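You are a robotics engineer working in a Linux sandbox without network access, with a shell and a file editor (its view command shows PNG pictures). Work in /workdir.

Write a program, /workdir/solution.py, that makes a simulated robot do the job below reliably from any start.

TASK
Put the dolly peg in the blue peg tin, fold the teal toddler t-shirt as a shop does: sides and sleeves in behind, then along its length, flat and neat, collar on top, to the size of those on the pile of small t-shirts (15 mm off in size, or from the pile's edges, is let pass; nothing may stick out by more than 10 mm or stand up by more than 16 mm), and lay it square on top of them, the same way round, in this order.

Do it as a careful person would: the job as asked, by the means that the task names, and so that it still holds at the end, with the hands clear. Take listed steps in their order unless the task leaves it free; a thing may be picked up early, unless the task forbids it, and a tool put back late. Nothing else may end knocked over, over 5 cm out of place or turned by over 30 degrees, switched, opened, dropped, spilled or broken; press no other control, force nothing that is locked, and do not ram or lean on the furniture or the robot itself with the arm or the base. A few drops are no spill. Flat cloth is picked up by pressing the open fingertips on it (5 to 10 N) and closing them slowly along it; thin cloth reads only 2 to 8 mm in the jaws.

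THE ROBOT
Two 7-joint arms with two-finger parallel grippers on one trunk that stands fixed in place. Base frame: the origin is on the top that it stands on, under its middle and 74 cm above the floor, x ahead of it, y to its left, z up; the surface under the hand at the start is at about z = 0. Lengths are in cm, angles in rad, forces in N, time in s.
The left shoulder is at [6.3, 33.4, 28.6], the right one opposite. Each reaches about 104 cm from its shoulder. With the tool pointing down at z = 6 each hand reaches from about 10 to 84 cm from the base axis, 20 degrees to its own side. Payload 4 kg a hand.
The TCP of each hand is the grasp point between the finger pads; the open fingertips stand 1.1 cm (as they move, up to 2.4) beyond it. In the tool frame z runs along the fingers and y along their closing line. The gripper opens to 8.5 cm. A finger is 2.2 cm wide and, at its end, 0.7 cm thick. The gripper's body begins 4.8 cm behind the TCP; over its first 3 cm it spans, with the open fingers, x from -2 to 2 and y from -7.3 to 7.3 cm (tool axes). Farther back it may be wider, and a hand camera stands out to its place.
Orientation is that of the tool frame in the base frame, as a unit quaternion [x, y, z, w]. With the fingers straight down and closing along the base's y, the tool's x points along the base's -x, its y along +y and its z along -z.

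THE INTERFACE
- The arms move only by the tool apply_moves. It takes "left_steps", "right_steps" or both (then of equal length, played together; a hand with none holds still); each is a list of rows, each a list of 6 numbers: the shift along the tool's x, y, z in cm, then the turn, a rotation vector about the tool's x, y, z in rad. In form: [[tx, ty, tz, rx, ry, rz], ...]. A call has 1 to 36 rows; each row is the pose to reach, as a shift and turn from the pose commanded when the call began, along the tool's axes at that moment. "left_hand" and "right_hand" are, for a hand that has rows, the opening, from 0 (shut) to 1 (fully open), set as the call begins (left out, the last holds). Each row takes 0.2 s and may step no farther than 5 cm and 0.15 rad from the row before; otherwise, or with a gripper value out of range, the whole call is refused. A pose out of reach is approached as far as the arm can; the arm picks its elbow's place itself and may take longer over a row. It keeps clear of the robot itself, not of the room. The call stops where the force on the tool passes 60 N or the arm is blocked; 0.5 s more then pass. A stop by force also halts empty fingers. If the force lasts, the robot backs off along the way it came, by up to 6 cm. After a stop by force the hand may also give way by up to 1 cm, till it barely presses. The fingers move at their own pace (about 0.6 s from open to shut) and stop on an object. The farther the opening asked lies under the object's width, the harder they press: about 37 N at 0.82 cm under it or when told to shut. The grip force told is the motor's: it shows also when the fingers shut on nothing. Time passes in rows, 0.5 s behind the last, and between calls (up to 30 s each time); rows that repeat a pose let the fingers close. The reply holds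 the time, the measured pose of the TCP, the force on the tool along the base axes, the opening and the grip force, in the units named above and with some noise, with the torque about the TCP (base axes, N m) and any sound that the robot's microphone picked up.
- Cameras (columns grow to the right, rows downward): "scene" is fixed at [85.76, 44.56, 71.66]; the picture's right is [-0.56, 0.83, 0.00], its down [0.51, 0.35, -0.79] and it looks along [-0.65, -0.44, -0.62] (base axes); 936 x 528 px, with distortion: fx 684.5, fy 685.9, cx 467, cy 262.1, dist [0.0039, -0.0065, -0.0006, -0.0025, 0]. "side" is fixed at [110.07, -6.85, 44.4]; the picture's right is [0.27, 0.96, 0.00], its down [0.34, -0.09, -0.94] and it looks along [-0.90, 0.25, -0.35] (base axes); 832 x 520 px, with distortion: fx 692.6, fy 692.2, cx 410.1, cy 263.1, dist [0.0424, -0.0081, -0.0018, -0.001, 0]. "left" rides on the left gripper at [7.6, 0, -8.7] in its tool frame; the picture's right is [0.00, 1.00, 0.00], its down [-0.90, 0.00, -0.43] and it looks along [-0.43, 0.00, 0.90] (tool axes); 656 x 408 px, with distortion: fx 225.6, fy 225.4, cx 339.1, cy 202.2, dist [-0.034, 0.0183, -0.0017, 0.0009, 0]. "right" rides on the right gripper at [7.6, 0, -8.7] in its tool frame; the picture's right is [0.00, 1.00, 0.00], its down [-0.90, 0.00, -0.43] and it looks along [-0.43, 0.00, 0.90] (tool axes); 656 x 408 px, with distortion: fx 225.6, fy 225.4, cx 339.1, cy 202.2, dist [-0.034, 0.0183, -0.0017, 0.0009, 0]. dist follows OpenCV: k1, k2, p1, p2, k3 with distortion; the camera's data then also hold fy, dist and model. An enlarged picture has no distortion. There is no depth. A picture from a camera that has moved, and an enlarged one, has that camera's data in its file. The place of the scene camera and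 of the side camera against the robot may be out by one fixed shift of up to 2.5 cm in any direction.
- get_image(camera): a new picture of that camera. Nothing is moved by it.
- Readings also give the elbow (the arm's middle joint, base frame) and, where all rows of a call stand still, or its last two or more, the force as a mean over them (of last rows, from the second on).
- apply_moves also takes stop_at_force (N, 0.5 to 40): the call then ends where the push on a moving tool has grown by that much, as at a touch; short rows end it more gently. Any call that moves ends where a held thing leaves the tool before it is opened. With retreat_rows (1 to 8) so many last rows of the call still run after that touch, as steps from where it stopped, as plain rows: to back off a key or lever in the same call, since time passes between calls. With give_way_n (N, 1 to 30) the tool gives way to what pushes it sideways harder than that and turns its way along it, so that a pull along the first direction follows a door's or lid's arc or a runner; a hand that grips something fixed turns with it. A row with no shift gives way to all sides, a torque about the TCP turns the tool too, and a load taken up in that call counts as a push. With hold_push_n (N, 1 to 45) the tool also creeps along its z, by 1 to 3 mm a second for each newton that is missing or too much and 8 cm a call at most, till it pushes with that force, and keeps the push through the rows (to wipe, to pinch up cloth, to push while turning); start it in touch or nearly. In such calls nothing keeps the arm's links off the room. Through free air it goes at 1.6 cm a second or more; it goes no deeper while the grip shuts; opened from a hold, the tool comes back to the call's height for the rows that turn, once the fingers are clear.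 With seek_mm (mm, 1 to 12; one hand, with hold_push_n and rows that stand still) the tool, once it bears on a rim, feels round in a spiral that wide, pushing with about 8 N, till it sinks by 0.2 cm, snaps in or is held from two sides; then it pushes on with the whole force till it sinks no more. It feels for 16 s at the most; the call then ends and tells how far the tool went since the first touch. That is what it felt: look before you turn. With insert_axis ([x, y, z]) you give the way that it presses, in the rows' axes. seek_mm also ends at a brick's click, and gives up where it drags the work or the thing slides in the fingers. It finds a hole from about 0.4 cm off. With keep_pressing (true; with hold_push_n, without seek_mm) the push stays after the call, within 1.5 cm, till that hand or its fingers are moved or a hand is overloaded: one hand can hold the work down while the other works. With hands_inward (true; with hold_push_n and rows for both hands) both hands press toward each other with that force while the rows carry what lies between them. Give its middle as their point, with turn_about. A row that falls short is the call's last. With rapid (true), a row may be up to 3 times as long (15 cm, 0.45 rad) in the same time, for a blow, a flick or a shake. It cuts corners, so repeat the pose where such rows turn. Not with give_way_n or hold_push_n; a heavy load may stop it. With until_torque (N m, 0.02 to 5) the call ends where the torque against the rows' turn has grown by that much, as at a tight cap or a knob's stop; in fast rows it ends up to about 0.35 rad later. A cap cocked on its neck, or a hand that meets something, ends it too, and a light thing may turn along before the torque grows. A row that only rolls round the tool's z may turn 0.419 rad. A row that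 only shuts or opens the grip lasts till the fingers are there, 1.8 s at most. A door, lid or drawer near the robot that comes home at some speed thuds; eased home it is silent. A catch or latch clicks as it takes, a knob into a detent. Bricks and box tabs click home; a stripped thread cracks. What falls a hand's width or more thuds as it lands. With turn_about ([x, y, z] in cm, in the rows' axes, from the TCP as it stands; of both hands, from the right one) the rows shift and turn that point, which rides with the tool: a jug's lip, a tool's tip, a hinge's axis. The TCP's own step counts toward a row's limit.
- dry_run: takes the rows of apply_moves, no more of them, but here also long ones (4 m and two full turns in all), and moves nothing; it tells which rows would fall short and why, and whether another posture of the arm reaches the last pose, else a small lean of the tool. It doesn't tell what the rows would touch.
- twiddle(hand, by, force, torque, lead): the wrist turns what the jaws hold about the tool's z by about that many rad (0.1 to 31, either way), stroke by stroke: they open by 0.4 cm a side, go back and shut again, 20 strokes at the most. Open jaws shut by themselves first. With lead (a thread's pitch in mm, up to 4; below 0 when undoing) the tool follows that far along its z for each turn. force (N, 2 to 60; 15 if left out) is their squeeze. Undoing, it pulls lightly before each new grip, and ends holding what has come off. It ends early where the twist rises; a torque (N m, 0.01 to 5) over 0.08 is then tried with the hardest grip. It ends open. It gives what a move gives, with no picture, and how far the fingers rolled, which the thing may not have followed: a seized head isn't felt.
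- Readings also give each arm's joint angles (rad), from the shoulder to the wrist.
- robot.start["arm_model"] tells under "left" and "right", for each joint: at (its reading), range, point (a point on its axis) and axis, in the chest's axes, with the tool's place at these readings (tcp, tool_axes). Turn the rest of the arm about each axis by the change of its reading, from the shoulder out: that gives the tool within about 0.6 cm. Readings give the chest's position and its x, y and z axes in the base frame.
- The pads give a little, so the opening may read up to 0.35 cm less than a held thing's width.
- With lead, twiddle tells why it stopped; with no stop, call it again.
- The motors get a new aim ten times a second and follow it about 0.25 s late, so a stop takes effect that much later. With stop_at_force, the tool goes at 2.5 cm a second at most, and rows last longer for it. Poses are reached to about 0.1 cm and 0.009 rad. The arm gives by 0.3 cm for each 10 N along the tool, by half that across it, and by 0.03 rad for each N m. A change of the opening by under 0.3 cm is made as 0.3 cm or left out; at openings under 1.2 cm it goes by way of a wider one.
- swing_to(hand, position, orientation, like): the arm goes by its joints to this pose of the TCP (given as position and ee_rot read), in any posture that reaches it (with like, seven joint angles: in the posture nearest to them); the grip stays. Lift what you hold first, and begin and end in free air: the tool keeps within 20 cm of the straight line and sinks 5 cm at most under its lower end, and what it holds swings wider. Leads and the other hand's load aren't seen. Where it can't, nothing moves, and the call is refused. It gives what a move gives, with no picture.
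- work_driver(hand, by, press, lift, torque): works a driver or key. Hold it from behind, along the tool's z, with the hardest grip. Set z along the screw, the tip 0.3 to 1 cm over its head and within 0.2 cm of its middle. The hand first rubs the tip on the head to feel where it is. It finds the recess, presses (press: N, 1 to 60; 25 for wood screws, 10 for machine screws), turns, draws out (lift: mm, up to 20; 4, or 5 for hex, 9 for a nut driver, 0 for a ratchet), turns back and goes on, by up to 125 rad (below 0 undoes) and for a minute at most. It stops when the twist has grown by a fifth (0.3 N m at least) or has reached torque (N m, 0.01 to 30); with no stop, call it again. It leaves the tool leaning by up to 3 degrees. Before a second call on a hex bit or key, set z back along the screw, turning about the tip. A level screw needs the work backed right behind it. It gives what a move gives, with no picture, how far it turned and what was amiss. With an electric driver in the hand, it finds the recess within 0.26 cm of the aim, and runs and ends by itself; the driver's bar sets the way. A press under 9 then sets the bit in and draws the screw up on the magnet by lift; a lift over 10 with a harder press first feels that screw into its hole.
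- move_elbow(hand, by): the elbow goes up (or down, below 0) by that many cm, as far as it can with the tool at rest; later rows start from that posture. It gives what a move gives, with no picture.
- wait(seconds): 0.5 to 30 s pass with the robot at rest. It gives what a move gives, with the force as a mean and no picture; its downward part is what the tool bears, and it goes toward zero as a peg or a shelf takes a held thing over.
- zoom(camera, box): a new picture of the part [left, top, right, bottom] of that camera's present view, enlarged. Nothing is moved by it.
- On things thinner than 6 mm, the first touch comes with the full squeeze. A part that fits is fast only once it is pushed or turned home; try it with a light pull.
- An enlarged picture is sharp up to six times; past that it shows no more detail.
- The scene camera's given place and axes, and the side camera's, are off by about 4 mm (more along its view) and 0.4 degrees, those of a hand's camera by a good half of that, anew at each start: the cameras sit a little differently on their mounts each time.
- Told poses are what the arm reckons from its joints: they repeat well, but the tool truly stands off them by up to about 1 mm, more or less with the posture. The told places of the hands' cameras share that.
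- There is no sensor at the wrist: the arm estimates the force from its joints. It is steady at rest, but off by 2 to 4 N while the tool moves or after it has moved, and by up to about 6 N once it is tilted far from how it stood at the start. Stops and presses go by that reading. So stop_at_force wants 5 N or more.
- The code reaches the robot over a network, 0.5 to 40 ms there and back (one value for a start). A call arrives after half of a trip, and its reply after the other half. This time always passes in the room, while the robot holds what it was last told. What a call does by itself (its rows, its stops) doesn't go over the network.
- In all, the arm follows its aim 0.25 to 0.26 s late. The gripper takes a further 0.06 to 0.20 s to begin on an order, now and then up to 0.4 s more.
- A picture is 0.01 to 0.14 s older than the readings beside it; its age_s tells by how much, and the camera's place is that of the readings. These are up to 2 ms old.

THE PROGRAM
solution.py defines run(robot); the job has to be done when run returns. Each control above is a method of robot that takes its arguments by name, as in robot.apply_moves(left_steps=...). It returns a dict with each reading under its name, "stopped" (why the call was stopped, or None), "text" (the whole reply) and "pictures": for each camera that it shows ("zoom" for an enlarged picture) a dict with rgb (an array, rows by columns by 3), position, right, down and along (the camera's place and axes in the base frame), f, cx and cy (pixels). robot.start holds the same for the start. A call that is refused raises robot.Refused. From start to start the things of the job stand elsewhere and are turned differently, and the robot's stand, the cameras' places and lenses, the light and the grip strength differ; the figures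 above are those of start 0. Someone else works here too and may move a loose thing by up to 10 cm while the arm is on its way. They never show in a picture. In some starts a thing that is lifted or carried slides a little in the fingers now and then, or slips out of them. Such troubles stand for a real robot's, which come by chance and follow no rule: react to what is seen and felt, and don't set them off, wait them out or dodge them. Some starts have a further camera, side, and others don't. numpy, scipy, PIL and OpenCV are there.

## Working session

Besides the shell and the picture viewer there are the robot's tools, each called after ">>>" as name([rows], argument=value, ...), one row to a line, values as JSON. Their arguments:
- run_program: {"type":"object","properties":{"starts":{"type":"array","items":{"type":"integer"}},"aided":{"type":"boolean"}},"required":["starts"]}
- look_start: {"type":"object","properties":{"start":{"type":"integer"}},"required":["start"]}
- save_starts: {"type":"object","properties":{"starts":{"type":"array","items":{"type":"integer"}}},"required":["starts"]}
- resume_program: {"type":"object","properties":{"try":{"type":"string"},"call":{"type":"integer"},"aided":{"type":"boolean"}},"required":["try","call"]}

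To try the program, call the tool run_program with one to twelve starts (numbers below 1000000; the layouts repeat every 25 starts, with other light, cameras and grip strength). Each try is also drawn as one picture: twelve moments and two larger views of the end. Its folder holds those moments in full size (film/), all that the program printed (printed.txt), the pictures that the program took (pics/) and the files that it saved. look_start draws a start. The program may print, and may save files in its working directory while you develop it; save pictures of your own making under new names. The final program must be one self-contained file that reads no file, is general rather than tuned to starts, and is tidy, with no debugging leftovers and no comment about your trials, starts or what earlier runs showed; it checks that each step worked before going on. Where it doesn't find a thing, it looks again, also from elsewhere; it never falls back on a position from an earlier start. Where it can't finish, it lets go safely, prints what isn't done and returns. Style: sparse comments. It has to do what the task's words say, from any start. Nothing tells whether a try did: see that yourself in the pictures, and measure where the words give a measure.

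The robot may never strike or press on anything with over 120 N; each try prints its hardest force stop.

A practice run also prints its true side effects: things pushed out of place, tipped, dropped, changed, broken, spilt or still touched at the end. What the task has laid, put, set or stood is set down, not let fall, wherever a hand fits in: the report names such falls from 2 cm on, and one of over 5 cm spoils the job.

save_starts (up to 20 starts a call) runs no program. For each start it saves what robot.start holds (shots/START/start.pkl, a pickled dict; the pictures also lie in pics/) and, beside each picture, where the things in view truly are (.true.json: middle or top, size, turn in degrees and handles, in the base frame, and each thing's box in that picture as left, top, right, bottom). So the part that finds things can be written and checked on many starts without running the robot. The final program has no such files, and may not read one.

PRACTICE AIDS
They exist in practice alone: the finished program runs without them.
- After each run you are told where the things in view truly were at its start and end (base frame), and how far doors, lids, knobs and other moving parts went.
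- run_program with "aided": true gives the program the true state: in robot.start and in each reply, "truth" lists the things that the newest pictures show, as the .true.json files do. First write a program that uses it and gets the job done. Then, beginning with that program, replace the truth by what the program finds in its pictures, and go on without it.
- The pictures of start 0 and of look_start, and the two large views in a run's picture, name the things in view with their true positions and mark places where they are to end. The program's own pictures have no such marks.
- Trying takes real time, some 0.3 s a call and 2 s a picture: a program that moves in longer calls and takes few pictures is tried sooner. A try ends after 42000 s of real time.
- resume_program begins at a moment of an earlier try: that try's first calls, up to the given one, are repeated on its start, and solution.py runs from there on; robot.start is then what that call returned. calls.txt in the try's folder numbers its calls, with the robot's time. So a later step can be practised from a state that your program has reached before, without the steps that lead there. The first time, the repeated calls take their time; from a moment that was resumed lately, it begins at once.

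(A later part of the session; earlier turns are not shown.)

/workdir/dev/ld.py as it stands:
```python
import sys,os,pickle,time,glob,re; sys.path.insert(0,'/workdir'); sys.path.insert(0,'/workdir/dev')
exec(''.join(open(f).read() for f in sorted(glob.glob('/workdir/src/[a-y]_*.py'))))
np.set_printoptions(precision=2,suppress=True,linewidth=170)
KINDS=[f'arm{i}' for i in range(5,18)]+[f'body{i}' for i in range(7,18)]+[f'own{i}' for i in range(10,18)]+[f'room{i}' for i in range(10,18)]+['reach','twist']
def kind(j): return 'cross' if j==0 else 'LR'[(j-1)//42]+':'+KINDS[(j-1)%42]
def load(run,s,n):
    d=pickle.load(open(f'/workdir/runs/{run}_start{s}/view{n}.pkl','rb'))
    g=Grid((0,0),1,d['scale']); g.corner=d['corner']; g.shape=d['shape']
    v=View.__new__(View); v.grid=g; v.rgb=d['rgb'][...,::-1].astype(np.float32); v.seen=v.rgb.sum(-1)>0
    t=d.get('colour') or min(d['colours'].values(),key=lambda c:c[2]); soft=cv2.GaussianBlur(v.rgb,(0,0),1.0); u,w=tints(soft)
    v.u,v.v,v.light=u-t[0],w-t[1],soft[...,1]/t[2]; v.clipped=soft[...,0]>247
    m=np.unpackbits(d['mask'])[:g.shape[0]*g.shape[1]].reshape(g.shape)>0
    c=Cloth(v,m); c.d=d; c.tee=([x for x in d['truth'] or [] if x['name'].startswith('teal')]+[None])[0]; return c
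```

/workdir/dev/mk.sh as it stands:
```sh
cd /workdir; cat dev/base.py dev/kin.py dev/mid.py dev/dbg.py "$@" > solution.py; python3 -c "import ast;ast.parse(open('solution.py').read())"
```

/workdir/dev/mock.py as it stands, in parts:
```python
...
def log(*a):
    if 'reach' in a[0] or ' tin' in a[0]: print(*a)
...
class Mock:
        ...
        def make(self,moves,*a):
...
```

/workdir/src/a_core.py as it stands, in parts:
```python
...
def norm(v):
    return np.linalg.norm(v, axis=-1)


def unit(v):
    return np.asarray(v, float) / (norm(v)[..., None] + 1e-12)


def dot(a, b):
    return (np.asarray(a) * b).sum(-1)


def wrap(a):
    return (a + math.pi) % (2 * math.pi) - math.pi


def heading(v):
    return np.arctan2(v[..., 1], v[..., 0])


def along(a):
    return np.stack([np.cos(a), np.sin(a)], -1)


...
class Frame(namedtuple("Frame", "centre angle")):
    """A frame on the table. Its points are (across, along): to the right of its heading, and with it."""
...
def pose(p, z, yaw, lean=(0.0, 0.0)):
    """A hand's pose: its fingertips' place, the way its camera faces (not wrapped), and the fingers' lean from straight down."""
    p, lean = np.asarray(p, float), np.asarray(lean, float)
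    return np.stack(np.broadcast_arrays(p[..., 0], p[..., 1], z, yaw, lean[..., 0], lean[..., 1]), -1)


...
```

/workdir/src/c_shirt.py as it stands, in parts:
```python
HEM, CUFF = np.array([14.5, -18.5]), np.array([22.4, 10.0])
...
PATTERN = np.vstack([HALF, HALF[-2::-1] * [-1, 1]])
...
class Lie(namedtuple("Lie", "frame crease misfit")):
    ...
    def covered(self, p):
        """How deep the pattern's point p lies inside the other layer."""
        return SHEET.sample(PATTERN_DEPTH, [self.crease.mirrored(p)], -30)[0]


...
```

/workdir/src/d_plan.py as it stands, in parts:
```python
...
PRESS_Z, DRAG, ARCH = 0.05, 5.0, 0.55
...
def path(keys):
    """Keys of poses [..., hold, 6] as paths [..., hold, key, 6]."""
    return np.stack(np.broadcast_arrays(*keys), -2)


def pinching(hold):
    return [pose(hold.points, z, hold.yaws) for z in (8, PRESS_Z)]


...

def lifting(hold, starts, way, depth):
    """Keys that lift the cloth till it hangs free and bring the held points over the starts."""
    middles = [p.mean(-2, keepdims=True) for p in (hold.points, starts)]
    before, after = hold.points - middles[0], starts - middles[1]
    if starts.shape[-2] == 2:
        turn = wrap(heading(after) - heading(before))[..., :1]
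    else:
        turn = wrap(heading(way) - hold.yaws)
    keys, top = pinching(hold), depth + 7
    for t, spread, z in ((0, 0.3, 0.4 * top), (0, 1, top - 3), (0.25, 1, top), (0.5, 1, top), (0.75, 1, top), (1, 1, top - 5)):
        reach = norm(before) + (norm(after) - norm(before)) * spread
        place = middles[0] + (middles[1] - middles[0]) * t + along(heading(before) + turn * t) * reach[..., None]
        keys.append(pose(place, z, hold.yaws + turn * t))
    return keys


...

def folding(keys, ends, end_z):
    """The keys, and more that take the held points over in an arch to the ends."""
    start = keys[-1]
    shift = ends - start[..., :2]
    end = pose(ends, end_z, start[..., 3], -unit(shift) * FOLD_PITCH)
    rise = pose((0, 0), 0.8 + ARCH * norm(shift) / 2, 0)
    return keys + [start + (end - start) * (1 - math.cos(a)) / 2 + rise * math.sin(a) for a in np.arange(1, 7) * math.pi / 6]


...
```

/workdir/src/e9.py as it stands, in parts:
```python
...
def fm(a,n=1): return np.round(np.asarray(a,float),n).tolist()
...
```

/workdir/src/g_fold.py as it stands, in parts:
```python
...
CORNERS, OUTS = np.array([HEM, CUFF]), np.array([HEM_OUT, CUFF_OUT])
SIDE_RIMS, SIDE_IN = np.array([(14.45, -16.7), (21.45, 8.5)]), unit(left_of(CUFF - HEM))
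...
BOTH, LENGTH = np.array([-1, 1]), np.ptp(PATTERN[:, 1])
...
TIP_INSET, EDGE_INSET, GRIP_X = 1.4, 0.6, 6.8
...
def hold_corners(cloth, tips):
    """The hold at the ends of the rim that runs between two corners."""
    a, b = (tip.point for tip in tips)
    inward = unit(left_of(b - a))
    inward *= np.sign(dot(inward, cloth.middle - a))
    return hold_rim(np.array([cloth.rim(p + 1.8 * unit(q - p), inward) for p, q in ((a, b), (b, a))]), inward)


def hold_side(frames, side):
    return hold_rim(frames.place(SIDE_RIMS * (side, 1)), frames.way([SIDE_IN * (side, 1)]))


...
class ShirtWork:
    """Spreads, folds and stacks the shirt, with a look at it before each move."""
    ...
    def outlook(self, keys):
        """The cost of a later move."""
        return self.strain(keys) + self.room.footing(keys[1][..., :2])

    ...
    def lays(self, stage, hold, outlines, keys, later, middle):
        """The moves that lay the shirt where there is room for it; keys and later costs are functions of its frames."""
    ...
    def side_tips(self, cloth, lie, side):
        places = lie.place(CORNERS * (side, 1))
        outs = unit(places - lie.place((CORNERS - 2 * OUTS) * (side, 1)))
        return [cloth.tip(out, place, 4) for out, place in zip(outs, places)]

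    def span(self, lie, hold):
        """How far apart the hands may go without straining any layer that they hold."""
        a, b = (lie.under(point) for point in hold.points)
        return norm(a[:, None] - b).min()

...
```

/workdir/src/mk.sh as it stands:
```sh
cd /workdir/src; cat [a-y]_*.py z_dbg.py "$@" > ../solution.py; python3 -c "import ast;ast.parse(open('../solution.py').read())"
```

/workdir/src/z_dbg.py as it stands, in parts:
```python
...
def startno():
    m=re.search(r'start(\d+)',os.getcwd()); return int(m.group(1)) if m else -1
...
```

```bash
cd /workdir; for s in 478 479 486; do echo == $s; grep -B22 "NO ROUTE (refused)" runs/035_start$s/log.txt | grep -E "CANNOT|MOVE|plan|SEE|NO ROUTE" | cut -c1-330 | sed 's/(1 is at the shoulder)//g'; done | head -60; grep -h CANNOT runs/035*/log.txt | grep -oE "\(row [0-9]+: [^;]*" | sed -E 's/\(row [0-9]+: //; s/ \(1 is.*//' | sort | uniq -c | sort -rn
```

```text
== 478
   CANNOT left hand would fall short: row 16 (row 16: the arm would meet the other arm; short by 3.2 cm and 0.052 rad; another posture of the arm reaches the last pose) / right hand would fall short: row 15, 16 (row 15: the arm would meet the other arm; short by 0.8 cm and 0.0 rad; no clear posture reaches the last pose from her
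   CANNOT left hand would fall short: row 16 (row 16: the arm would meet the other arm; short by 3.1 cm and 0.017 rad; another posture of the arm reaches the last pose) / right hand would fall short: row 15, 16 (row 15: the arm would meet the other arm; short by 0.5 cm and 0.0 rad; no clear posture reaches the last pose from her
   CANNOT right hand would fall short: row 16 (row 16: the arm would meet the other arm; short by 3.3 cm and 0.017 rad; no clear posture reaches the last pose from here; it does with the tool turned by [0.244, 0.105, 0.017] rad about the base axes) {'left': [31.0, 31.4, 8.0, 0.5, -0.0, -0.0], 'right': [7.8, 21.4, 8.0, 3.6, 0.0, 
   CANNOT left hand would fall short: row 16 (row 16: the arm would meet the other arm; short by 3.2 cm and 0.052 rad; another posture of the arm reaches the last pose) / right hand would fall short: row 15, 16 (row 15: the arm would meet the other arm; short by 0.8 cm and 0.0 rad; no clear posture reaches the last pose from her
   CANNOT left hand would fall short: row 16 (row 16: the arm would meet the other arm; short by 3.1 cm and 0.017 rad; another posture of the arm reaches the last pose) / right hand would fall short: row 15, 16 (row 15: the arm would meet the other arm; short by 0.5 cm and 0.0 rad; no clear posture reaches the last pose from her
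   CANNOT right hand would fall short: row 16 (row 16: the arm would meet the other arm; short by 3.3 cm and 0.017 rad; no clear posture reaches the last pose from here; it does with the tool turned by [0.244, 0.105, 0.017] rad about the base axes) {'left': [31.0, 31.4, 8.0, 0.5, -0.0, -0.0], 'right': [7.8, 21.4, 8.0, 3.6, 0.0, 
   CANNOT left hand would fall short: row 16 (row 16: the arm would meet the other arm; short by 3.2 cm and 0.052 rad; another posture of the arm reaches the last pose) / right hand would fall short: row 15, 16 (row 15: the arm would meet the other arm; short by 0.8 cm and 0.0 rad; no clear posture reaches the last pose from her
   CANNOT left hand would fall short: row 16 (row 16: the arm would meet the other arm; short by 3.1 cm and 0.017 rad; another posture of the arm reaches the last pose) / right hand would fall short: row 15, 16 (row 15: the arm would meet the other arm; short by 0.5 cm and 0.0 rad; no clear posture reaches the last pose from her
   CANNOT right hand would fall short: row 16 (row 16: the arm would meet the other arm; short by 3.3 cm and 0.017 rad; no clear posture reaches the last pose from here; it does with the tool turned by [0.244, 0.105, 0.017] rad about the base axes) {'left': [31.0, 31.4, 8.0, 0.5, -0.0, -0.0], 'right': [7.8, 21.4, 8.0, 3.6, 0.0, 
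   CANNOT left hand would fall short: row 16 (row 16: the arm would meet the other arm; short by 3.2 cm and 0.052 rad; another posture of the arm reaches the last pose) / right hand would fall short: row 15, 16 (row 15: the arm would meet the other arm; short by 0.8 cm and 0.0 rad; no clear posture reaches the last pose from her
   CANNOT left hand would fall short: row 16 (row 16: the arm would meet the other arm; short by 3.1 cm and 0.017 rad; another posture of the arm reaches the last pose) / right hand would fall short: row 15, 16 (row 15: the arm would meet the other arm; short by 0.5 cm and 0.0 rad; no clear posture reaches the last pose from her
   CANNOT right hand would fall short: row 16 (row 16: the arm would meet the other arm; short by 3.3 cm and 0.017 rad; no clear posture reaches the last pose from here; it does with the tool turned by [0.244, 0.105, 0.017] rad about the base axes) {'left': [31.0, 31.4, 8.0, 0.5, -0.0, -0.0], 'right': [7.8, 21.4, 8.0, 3.6, 0.0, 
   CANNOT left hand would fall short: row 16 (row 16: the arm would meet the other arm; short by 3.2 cm and 0.052 rad; another posture of the arm reaches the last pose) / right hand would fall short: row 15, 16 (row 15: the arm would meet the other arm; short by 0.8 cm and 0.0 rad; no clear posture reaches the last pose from her
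   CANNOT left hand would fall short: row 16 (row 16: the arm would meet the other arm; short by 3.1 cm and 0.017 rad; another posture of the arm reaches the last pose) / right hand would fall short: row 15, 16 (row 15: the arm would meet the other arm; short by 0.5 cm and 0.0 rad; no clear posture reaches the last pose from her
   CANNOT right hand would fall short: row 16 (row 16: the arm would meet the other arm; short by 3.3 cm and 0.017 rad; no clear posture reaches the last pose from here; it does with the tool turned by [0.244, 0.105, 0.017] rad about the base axes) {'left': [31.0, 31.4, 8.0, 0.5, -0.0, -0.0], 'right': [7.8, 21.4, 8.0, 3.6, 0.0, 
   CANNOT left hand would fall short: row 16 (row 16: the arm would meet the other arm; short by 3.2 cm and 0.052 rad; another posture of the arm reaches the last pose) / right hand would fall short: row 15, 16 (row 15: the arm would meet the other arm; short by 0.8 cm and 0.0 rad; no clear posture reaches the last pose from her
   NO ROUTE (refused)
   CANNOT left hand would fall short: row 16 (row 16: the arm would meet the other arm; short by 3.2 cm and 0.052 rad; another posture of the arm reaches the last pose) / right hand would fall short: row 15, 16 (row 15: the arm would meet the other arm; short by 0.8 cm and 0.0 rad; no clear posture reaches the last pose from her
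   CANNOT left hand would fall short: row 16 (row 16: the arm would meet the other arm; short by 3.1 cm and 0.017 rad; another posture of the arm reaches the last pose) / right hand would fall short: row 15, 16 (row 15: the arm would meet the other arm; short by 0.5 cm and 0.0 rad; no clear posture reaches the last pose from her
   CANNOT right hand would fall short: row 16 (row 16: the arm would meet the other arm; short by 3.3 cm and 0.017 rad; no clear posture reaches the last pose from here; it does with the tool turned by [0.244, 0.105, 0.017] rad about the base axes) {'left': [31.0, 31.4, 8.0, 0.5, -0.0, -0.0], 'right': [7.8, 21.4, 8.0, 3.6, 0.0, 
   CANNOT left hand would fall short: row 16 (row 16: the arm would meet the other arm; short by 3.2 cm and 0.052 rad; another posture of the arm reaches the last pose) / right hand would fall short: row 15, 16 (row 15: the arm would meet the other arm; short by 0.8 cm and 0.0 rad; no clear posture reaches the last pose from her
   CANNOT left hand would fall short: row 16 (row 16: the arm would meet the other arm; short by 3.1 cm and 0.017 rad; another posture of the arm reaches the last pose) / right hand would fall short: row 15, 16 (row 15: the arm would meet the other arm; short by 0.5 cm and 0.0 rad; no clear posture reaches the last pose from her
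   CANNOT right hand would fall short: row 16 (row 16: the arm would meet the other arm; short by 3.3 cm and 0.017 rad; no clear posture reaches the last pose from here; it does with the tool turned by [0.244, 0.105, 0.017] rad about the base axes) {'left': [31.0, 31.4, 8.0, 0.5, -0.0, -0.0], 'right': [7.8, 21.4, 8.0, 3.6, 0.0, 
   CANNOT left hand would fall short: row 16 (row 16: the arm would meet the other arm; short by 3.2 cm and 0.052 rad; another posture of the arm reaches the last pose) / right hand would fall short: row 15, 16 (row 15: the arm would meet the other arm; short by 0.8 cm and 0.0 rad; no clear posture reaches the last pose from her
   CANNOT left hand would fall short: row 16 (row 16: the arm would meet the other arm; short by 3.1 cm and 0.017 rad; another posture of the arm reaches the last pose) / right hand would fall short: row 15, 16 (row 15: the arm would meet the other arm; short by 0.5 cm and 0.0 rad; no clear posture reaches the last pose from her
   CANNOT right hand would fall short: row 16 (row 16: the arm would meet the other arm; short by 3.3 cm and 0.017 rad; no clear posture reaches the last pose from here; it does with the tool turned by [0.244, 0.105, 0.017] rad about the base axes) {'left': [31.0, 31.4, 8.0, 0.5, -0.0, -0.0], 'right': [7.8, 21.4, 8.0, 3.6, 0.0, 
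   CANNOT left hand would fall short: row 16 (row 16: the arm would meet the other arm; short by 3.2 cm and 0.052 rad; another posture of the arm reaches the last pose) / right hand would fall short: row 15, 16 (row 15: the arm would meet the other arm; short by 0.8 cm and 0.0 rad; no clear posture reaches the last pose from her
   CANNOT left hand would fall short: row 16 (row 16: the arm would meet the other arm; short by 3.1 cm and 0.017 rad; another posture of the arm reaches the last pose) / right hand would fall short: row 15, 16 (row 15: the arm would meet the other arm; short by 0.5 cm and 0.0 rad; no clear posture reaches the last pose from her
   CANNOT right hand would fall short: row 16 (row 16: the arm would meet the other arm; short by 3.3 cm and 0.017 rad; no clear posture reaches the last pose from here; it does with the tool turned by [0.244, 0.105, 0.017] rad about the base axes) {'left': [31.0, 31.4, 8.0, 0.5, -0.0, -0.0], 'right': [7.8, 21.4, 8.0, 3.6, 0.0, 
   CANNOT left hand would fall short: row 16 (row 16: the arm would meet the other arm; short by 3.2 cm and 0.052 rad; another posture of the arm reaches the last pose) / right hand would fall short: row 15, 16 (row 15: the arm would meet the other arm; short by 0.8 cm and 0.0 rad; no clear posture reaches the last pose from her
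   CANNOT left hand would fall short: row 16 (row 16: the arm would meet the other arm; short by 3.1 cm and 0.017 rad; another posture of the arm reaches the last pose) / right hand would fall short: row 15, 16 (row 15: the arm would meet the other arm; short by 0.5 cm and 0.0 rad; no clear posture reaches the last pose from her
   CANNOT right hand would fall short: row 16 (row 16: the arm would meet the other arm; short by 3.3 cm and 0.017 rad; no clear posture reaches the last pose from here; it does with the tool turned by [0.244, 0.105, 0.017] rad about the base axes) {'left': [31.0, 31.4, 8.0, 0.5, -0.0, -0.0], 'right': [7.8, 21.4, 8.0, 3.6, 0.0, 
   CANNOT left hand would fall short: row 16 (row 16: the arm would meet the other arm; short by 3.2 cm and 0.052 rad; another posture of the arm reaches the last pose) / right hand would fall short: row 15, 16 (row 15: the arm would meet the other arm; short by 0.8 cm and 0.0 rad; no clear posture reaches the last pose from her
   NO ROUTE (refused)
== 479
[ 2792r 568.2s] SEE 15 open  | l [46.0, 51.0, 28.4] w2.96 g0.1 F[-0.4, 0.1, 0.1] | r [26.2, 5.5, 48.0] w8.5 g0.0 F[3.2, 0.5, -0.3]
   plan side 29 routes cost 8.6 best: total 8 own 1 later 6 cpu 98
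MOVE side
   CANNOT left hand would fall short: row 21 (row 21: the arm would meet the other arm; short by 2.4 cm and 0.0 rad; another posture of the arm reaches the last pose) {'left': [50.4, 17.3, 4.8, 4.0, 0.4, -0.6], 'right': [25.4, 9.6, 4.8, 4.0, 0.5, -0.4]}
   CANNOT left hand would fall short: row 21 (row 21: the arm would meet the other arm; short by 2.4 cm and 0.0 rad; another posture of the arm reaches the last pose) {'left': [50.4, 17.3, 4.8, 0.8, 0.4, -0.6], 'right': [25.4, 9.6, 4.8, 4.0, 0.5, -0.4]}
   CANNOT left hand would fall short: row 21 (row 21: the arm would meet the other arm; short by 2.4 cm and 0.0 rad; another posture of the arm reaches the last pose) {'left': [50.2, 18.2, 4.8, 4.0, 0.4, -0.6], 'right': [25.4, 10.2, 4.8, 4.0, 0.5, -0.4]}
   CANNOT left hand would fall short: row 18, 19, 20, 21 (row 18: joint 3, 7 at its end ; short by 1.5 cm and 0.105 rad; another posture of the arm reaches the last pose) / right hand would fall short: row 21 (row 21: the arm would meet the other arm; short by 4.2 cm and 0.087 rad; another posture of the ar
   CANNOT right hand would fall short: row 21 (row 21: the arm would meet the robot's body; short by 4.1 cm and 0.105 rad; another posture of the arm reaches the last pose) {'left': [51.4, 17.8, 4.8, 4.0, 0.4, -0.6], 'right': [26.2, 10.7, 4.8, 4.0, 0.5, -0.4]}
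   CANNOT left hand would fall short: row 8, 21 (row 8: joint 1 at its end ; short by 2.5 cm and 0.087 rad; no clear posture reaches the last pose from here; it does with the tool turned by [-0.489, -0.122, 0.157] rad about the base axes) {'right': [14.6, 8.3, 4.8, 4.1, -0.4, 0.5], 'left': [38.7, 18.3, 4.8,
   CANNOT left hand would fall short: row 8, 9, 18, 19, 20, 21 (row 8: joint 1 at its end ; short by 14.1 cm and 0.524 rad; no clear posture reaches the last pose from here; it does with the tool turned by [0.279, -0.297, -0.332] rad about the base axes) {'right': [13.7, 5.6, 4.8, 3.8, -0.3, 0.6], 'left': [
   CANNOT left hand would fall short: row 8, 21 (row 8: joint 1 at its end ; short by 2.5 cm and 0.087 rad; no clear posture reaches the last pose from here; it does with the tool turned by [-0.489, -0.122, 0.157] rad about the base axes) {'right': [14.6, 8.3, 4.8, 1.0, -0.6, 0.7], 'left': [38.7, 18.3, 4.8,
   CANNOT left hand would fall short: row 8, 9, 18, 19, 20, 21 (row 8: joint 1 at its end ; short by 15.2 cm and 0.559 rad; no clear posture reaches the last pose from here; it does with the tool turned by [0.209, 0.157, 0.052] rad about the base axes) {'right': [13.7, 5.6, 4.8, 0.9, -0.5, 0.9], 'left': [39
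   NO ROUTE (refused)
== 486
[  142r 121.2s] SEE 2 heap  | l [8.8, -10.5, 48.6] w8.51 g0.0 F[-0.4, 0.0, -0.6] | r [46.0, -51.0, 28.5] w8.51 g0.0 F[0.2, 1.0, 1.2]
   plan kite 24 routes cost 2.5 best: total 1 own 1 later 0 cpu 19
MOVE kite
   CANNOT left hand would fall short: row 16 (row 16: the arm would meet the other arm; short by 3.5 cm and 0.035 rad; no clear posture reaches the last pose from here; it does with the tool turned by [-0.07, -0.227, 0.087] rad about the base axes) {'left': [5.6, -26.0, 8.0, 4.4, -0.1, -0.3], 'right': [46.0, -51.0, 26.0, 2.7, 0.
   CANNOT left hand would fall short: row 16 (row 16: the arm would meet the other arm; short by 3.2 cm and 0.052 rad; no clear posture reaches the last pose from here; it does with the tool turned by [-0.07, -0.227, 0.087] rad about the base axes) {'left': [5.6, -26.0, 8.0, 4.4, -0.1, -0.3], 'right': [46.0, -51.0, 26.0, 2.7, 0.
   CANNOT left hand would fall short: row 16 (row 16: the arm would meet the other arm; short by 3.3 cm and 0.017 rad; no clear posture reaches the last pose from here; it does with the tool turned by [-0.07, -0.227, 0.087] rad about the base axes) {'left': [5.6, -26.0, 8.0, 4.4, -0.1, -0.3], 'right': [46.0, -51.0, 26.0, 2.7, 0.
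   CANNOT left hand would fall short: row 1, 2, 3, 4, 5 (row 1: the arm would meet the robot's body; short by 4.1 cm and 0.035 rad; another posture of the arm reaches the last pose) {'left': [38.9, -28.5, 5.4, 4.9, -0.1, -0.1]}
   CANNOT left hand would fall short: row 1, 2, 3, 4 (row 1: the arm would meet the robot's body; short by 3.8 cm and 0.035 rad; another posture of the arm reaches the last pose) {'left': [43.1, -26.3, 5.4, 5.0, -0.1, -0.1]}
   CANNOT left hand would fall short: row 1, 2, 3, 4 (row 1: the arm would meet the robot's body; short by 3.8 cm and 0.035 rad; another posture of the arm reaches the last pose) {'left': [42.9, -26.9, 5.4, 5.0, -0.1, -0.1]}
   CANNOT left hand would fall short: row 1, 2, 3, 4 (row 1: the arm would meet the robot's body; short by 3.8 cm and 0.035 rad; another posture of the arm reaches the last pose) {'left': [39.9, -26.8, 5.4, 4.9, -0.1, -0.1]}
    111 the arm would meet the other arm
     27 the arm would meet the robot's body
     10 joint 1 at its end
      1 joint 3, 7 at its end
```

```bash
cd /workdir; python3 - <<'E'
import re
p='src/d_plan.py'; s=open(p).read()
old=s[s.index('def lifting('):s.index('def folding(')]
new='''def lifting(hold, starts, way, depth, rises=0.0):
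    """Keys that lift the cloth till it hangs free and bring the held points over the starts, each higher by its rise."""
    middles = [p.mean(-2, keepdims=True) for p in (hold.points, starts)]
    before, after = hold.points - middles[0], starts - middles[1]
    if starts.shape[-2] == 2:
        turn = wrap(heading(after) - heading(before))[..., :1]
    else:
        turn = wrap(heading(way) - hold.yaws)
    keys, top = pinching(hold), depth + 7
    for t, spread, z in ((0, 0.3, 0.4 * top), (0, 1, top - 3), (0.25, 1, top), (0.5, 1, top), (0.75, 1, top), (1, 1, top - 5)):
        reach = norm(before) + (norm(after) - norm(before)) * spread
        place = middles[0] + (middles[1] - middles[0]) * t + along(heading(before) + turn * t) * reach[..., None]
        keys.append(pose(place, z + rises * spread, hold.yaws + turn * t))
    return keys


def laying(hold, ends, way, depth, pitch=0.0):
    """Keys that lift the cloth and lay it down along way, drawing it straight, with the fingers trailing by pitch."""
    ahead = dot(ends - ends.mean(-2, keepdims=True), way)
    keys = lifting(hold, ends - way * (depth + DRAG + 2 + ahead[..., None]), way, depth, ahead)
    yaws, lean = keys[-1][..., 3], -way * pitch
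    low = pose(ends - way * 4, 3.3, yaws, lean)
    return keys + [keys[-1] + (low - keys[-1]) * t for t in (0.25, 0.5, 0.7, 0.85, 1)] + [pose(ends, 0.9, yaws, lean)]


'''
s=s.replace(old,new); open(p,'w').write(s)
E
cat > src/v3.txt <<'E'
LIMIT=(24,4300)
TV=[(0,5),(0.13,5),(0.26,5),(0.26,10),(0.38,5),(0,10)]
_oof=ShirtWork.open_or_fold
def oof(self,cloth):
    lie=cloth.lie(self.catalogue); G=globals(); rng=self.__dict__.setdefault('rng',np.random.default_rng(startno()))
    if lie.misfit<1.2 and cloth.area>720:
        tips={s:self.side_tips(cloth,lie,s) for s in BOTH}
        miss={s:norm([t.point for t in tips[s]]-lie.place(CORNERS*(s,1))) for s in BOTH}
        cover={s:np.array([lie.covered(p) for p in CORNERS*(s,1)]) for s in BOTH}
        ok=[s for s in BOTH if cover[s][0]<-1 and cover[s][1]<1 and miss[s][0]<3.5]
        if ok:
            side=min(ok,key=lambda s:miss[s].max()+rng.uniform(0,1.5)); hold=hold_corners(cloth,tips[side]); span=self.span(lie,hold)
            self.n=getattr(self,'n',startno())+1; tilt,G['DRAG']=TV[self.n%len(TV)]
            lead=(-side if cloth.print_area>12 else side)*(1 if rng.random()<.7 else -1)
            held=(SIDE_RIMS[0]+EDGE_INSET*SIDE_IN+np.outer((0,span),unit(CUFF-HEM)))*(lead,1)
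            way=-along(heading(SIDE_IN)+tilt)*(lead,1); depth=42-8*tilt; a0=rng.uniform(0,6.3)
            keys=lambda f:laying(hold,f.place(held),f.way([way]),depth)
            later=lambda f:self.outlook(pinching(hold_side(f,lead)))+1.5*(1+np.cos(f.angle[:,0]-a0))
            log('VAR',tilt,DRAG,'miss',fm(miss[side]))
            done=self.make(self.lays('open',hold,[(PATTERN,1)],keys,later,(0,0))); G['DRAG']=5
            if done: return
    _oof(self,cloth)
ShirtWork.open_or_fold=oof
ShirtWork.first_fold=lambda *a:[]
E
sh src/mk.sh e9.py v3.txt; python3 - <<'E'
exec(open('/workdir/dev/ld.py').read())
for tilt in (0,.26):
    held=SIDE_RIMS+EDGE_INSET*SIDE_IN; way=-along(heading(SIDE_IN)+tilt); print(way,SIDE_IN)
    f=Frame(np.array([[[35.,0]]]),np.array([[np.pi/2]]))
    k=laying(hold_side(Frame(np.array([35.,0]),np.pi/2),1),f.place(held),f.way([way]),42)
    print(path(k)[0][:,:,:4].transpose(1,0,2).reshape(-1,8))
E
cat dev/mock.py | head -60
```

```text
[ 0.96 -0.27] [-0.96  0.27]
[[ 48.87 -16.54   8.    -1.84  55.87   8.66   8.    -1.84]
 [ 48.87 -16.54   0.05  -1.84  55.87   8.66   0.05  -1.84]
 [ 48.87 -16.54  19.6   -1.84  55.87   8.66  19.6   -1.84]
 [ 48.87 -16.54  45.99  -1.84  55.87   8.66  46.01  -1.84]
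 [ 37.07 -13.27  48.99  -1.84  44.07  11.93  49.01  -1.84]
 [ 25.27 -10.    48.99  -1.84  32.26  15.21  49.01  -1.84]
 [ 13.46  -6.72  48.99  -1.84  20.45  18.48  49.01  -1.84]
 [  1.66  -3.45  43.99  -1.84   8.65  21.75  44.01  -1.84]
 [ 12.5   -6.46  33.82  -1.84  19.49  18.75  33.83  -1.84]
 [ 23.34  -9.46  23.65  -1.84  30.33  15.74  23.65  -1.84]
 [ 32.01 -11.87  15.51  -1.84  39.01  13.34  15.51  -1.84]
 [ 38.51 -13.67   9.4   -1.84  45.51  11.53   9.41  -1.84]
 [ 45.02 -15.47   3.3   -1.84  52.02   9.73   3.3   -1.84]
 [ 48.87 -16.54   0.9   -1.84  55.87   8.66   0.9   -1.84]]
[ 1.   -0.01] [-0.96  0.27]
[[ 48.87 -16.54   8.    -1.84  55.87   8.66   8.    -1.84]
 [ 48.87 -16.54   0.05  -1.84  55.87   8.66   0.05  -1.84]
 [ 48.91 -16.41  18.59  -1.84  55.84   8.53  20.61  -1.84]
 [ 48.99 -16.11  42.63  -1.84  55.75   8.24  49.37  -1.84]
 [ 37.54 -16.18  45.63  -1.78  42.7    8.56  52.37  -1.78]
 [ 26.1  -16.2   45.63  -1.71  29.64   8.83  52.37  -1.71]
 [ 14.67 -16.16  45.63  -1.65  16.58   9.04  52.37  -1.65]
 [  3.24 -16.06  40.63  -1.58   3.51   9.21  47.37  -1.58]
 [ 13.65 -16.17  31.3   -1.58  15.6    9.08  36.35  -1.58]
 [ 24.06 -16.28  21.97  -1.58  27.69   8.95  25.33  -1.58]
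 [ 32.38 -16.37  14.5   -1.58  37.36   8.85  16.52  -1.58]
 [ 38.63 -16.43   8.9   -1.58  44.62   8.78   9.91  -1.58]
 [ 44.87 -16.5    3.3   -1.58  51.87   8.7    3.3   -1.58]
 [ 48.87 -16.54   0.9   -1.58  55.87   8.66   0.9   -1.58]]
import sys,os,pickle,time; sys.path.insert(0,'/workdir'); sys.path.insert(0,'/workdir/dev')
import numpy as np,cv2,math,glob
from scipy.spatial.transform import Rotation as Rot
exec(''.join(open(f).read() for f in sorted(glob.glob('/workdir/src/[a-y]_*.py'))))
ROOMS=pickle.load(open('/workdir/dev/rooms.pkl','rb'))
def log(*a):
    if 'reach' in a[0] or ' tin' in a[0]: print(*a)
def show(*a): pass
def tru(b): return {}
def fm(a,n=1): return np.round(a,n).tolist()
def keep(*a): pass
def relief(p,grid,levels):
    h=np.full(grid.shape,6.0); M=relief.M; M.nrel=getattr(M,'nrel',0)+1
    if M.nrel==1: h[np.abs(M.pile.local(grid.all_places())[...,0])>6]=7.5
    return h
TEAL=(115,170,175)
KINDS=[f'arm{i}' for i in range(5,18)]+[f'body{i}' for i in range(7,18)]+[f'own{i}' for i in range(10,18)]+[f'room{i}' for i in range(10,18)]+['near','far','wrist','out','twist','lean']
def kind(j): return 'cross' if j==0 else 'LR'[(j-1)//46]+':'+KINDS[(j-1)%46]
def layers(frame,crease):
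    p=dense(PATTERN,0.5); b=crease.beyond(p)[:,None]; n=along(crease.angle); on=p-b*n
    out=[]
    for m,q in ((b[:,0]<0,p),(b[:,0]>0,crease.mirrored(p))):
        if m.any():
            k=int(np.argmax(m&~np.roll(m,1))); out.append(frame.place(np.roll(q,-k,0)[np.roll(m,-k)]))
    return out
class Mock:
    class Refused(Exception): pass
    def __init__(s,n):
        s.start=pickle.load(open(f'/workdir/shots/{n}/start.pkl','rb')); s.room=ROOMS[n]; T=s.room['truth']
        s.st=dict(s.start); s.st['text']=''; s.st['stopped']=None; s.ncall=0; s.worst=0; s.worker=None
        F=lambda t,a=0:Frame(xy(T[t]['centre']),math.radians(T[t]['yaw']+a))
        s.tin,s.pile,s.peg=F('blue peg tin'),F('folded red t-shirt',90),F('dolly peg'); s.cloth=[s.room['heap']]; s.cz=0.5; s.print=None; s.pegz=1; s.q={}
        s.pegheld=None; s.tinheld=None; s.tinpath=[]
        if "notin" in sys.argv: s.tin=Frame(np.array([200.,0]),0)
    def rep(s,**k): s.ncall+=1; return dict(s.st,**k)
    def setp(s,h,p,r,q7=None):
        s.st[h+'_position']=[float(v) for v in p]; s.st[h+'_ee_rot']=list(r.as_quat())
        if q7 is not None: s.st[h+'_joint angles']=[0]*6+[q7]
        b=s.worker.bot; keep=b.last; b.last=s.st; q=b.measured(h); b.last=keep
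        s.st[h+'_joint angles']=[0]*6+[SIGN[h]*float(b.arm[h].twist(q))]; s.q[h]=q
    def swing_to(s,hand,position,orientation,like):
        if s.st['time']>25: print('   SWING',hand,np.round(position))
        s.setp(hand,np.array(position),Rot.from_quat(orientation),like[6]); s.st['time']+=6; return s.rep()
    def apply_moves(s,**k):
        hs=[h for h in SIDES if h+'_steps' in k]; n=len(k[hs[0]+'_steps']); assert 1<=n<=36 and all(len(k[h+'_steps'])==n for h in hs)
        assert all(h in hs for h in SIDES if h+'_hand' in k)
        base={h:(np.array(s.st[h+'_position']),Rot.from_quat(s.st[h+'_ee_rot'])) for h in hs}
        for h in hs:
            if h+'_hand' in k:
                w=k[h+'_hand']*8.5; s.st[h+'_width']=max(.3,w)
                if w>1 and s.tinheld and s.tinheld[0]==h: s.tinheld=None; print('   tin at',s.tin.centre.round(1),round(s.tin.angle,2))
                if w==0 and 1.7<s.q[h][2]<2.4 and norm(s.q[h][:2]-s.tin.centre)<9:
                    g=Frame(s.q[h][:2],s.q[h][3]); s.tinheld=(h,g.local(s.tin.centre),s.tin.angle-g.angle); print('   tin gripped at',s.tin.local(g.centre).round(1))
                if abs(w-0.9)<.01: s.st[h+'_width']=1.3; s.pegheld=h; print('   peg off',(s.peg.local(s.q[h][:2])).round(2))
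                elif s.pegheld==h: s.pegheld=None; s.peg=Frame(s.q[h][:2],s.q[h][3]); print('   peg in tin at',s.tin.local(s.peg.centre).round(1),round(wrap(s.peg.angle-s.tin.angle),2))
        P=[]
        for i in range(n):
            for h in hs:
                r=np.array(k[h+'_steps'][i]); prev=np.array(k[h+'_steps'][i-1]) if i else np.zeros(6)
                a=(Rot.from_rotvec(prev[3:]).inv()*Rot.from_rotvec(r[3:])).magnitude()
```

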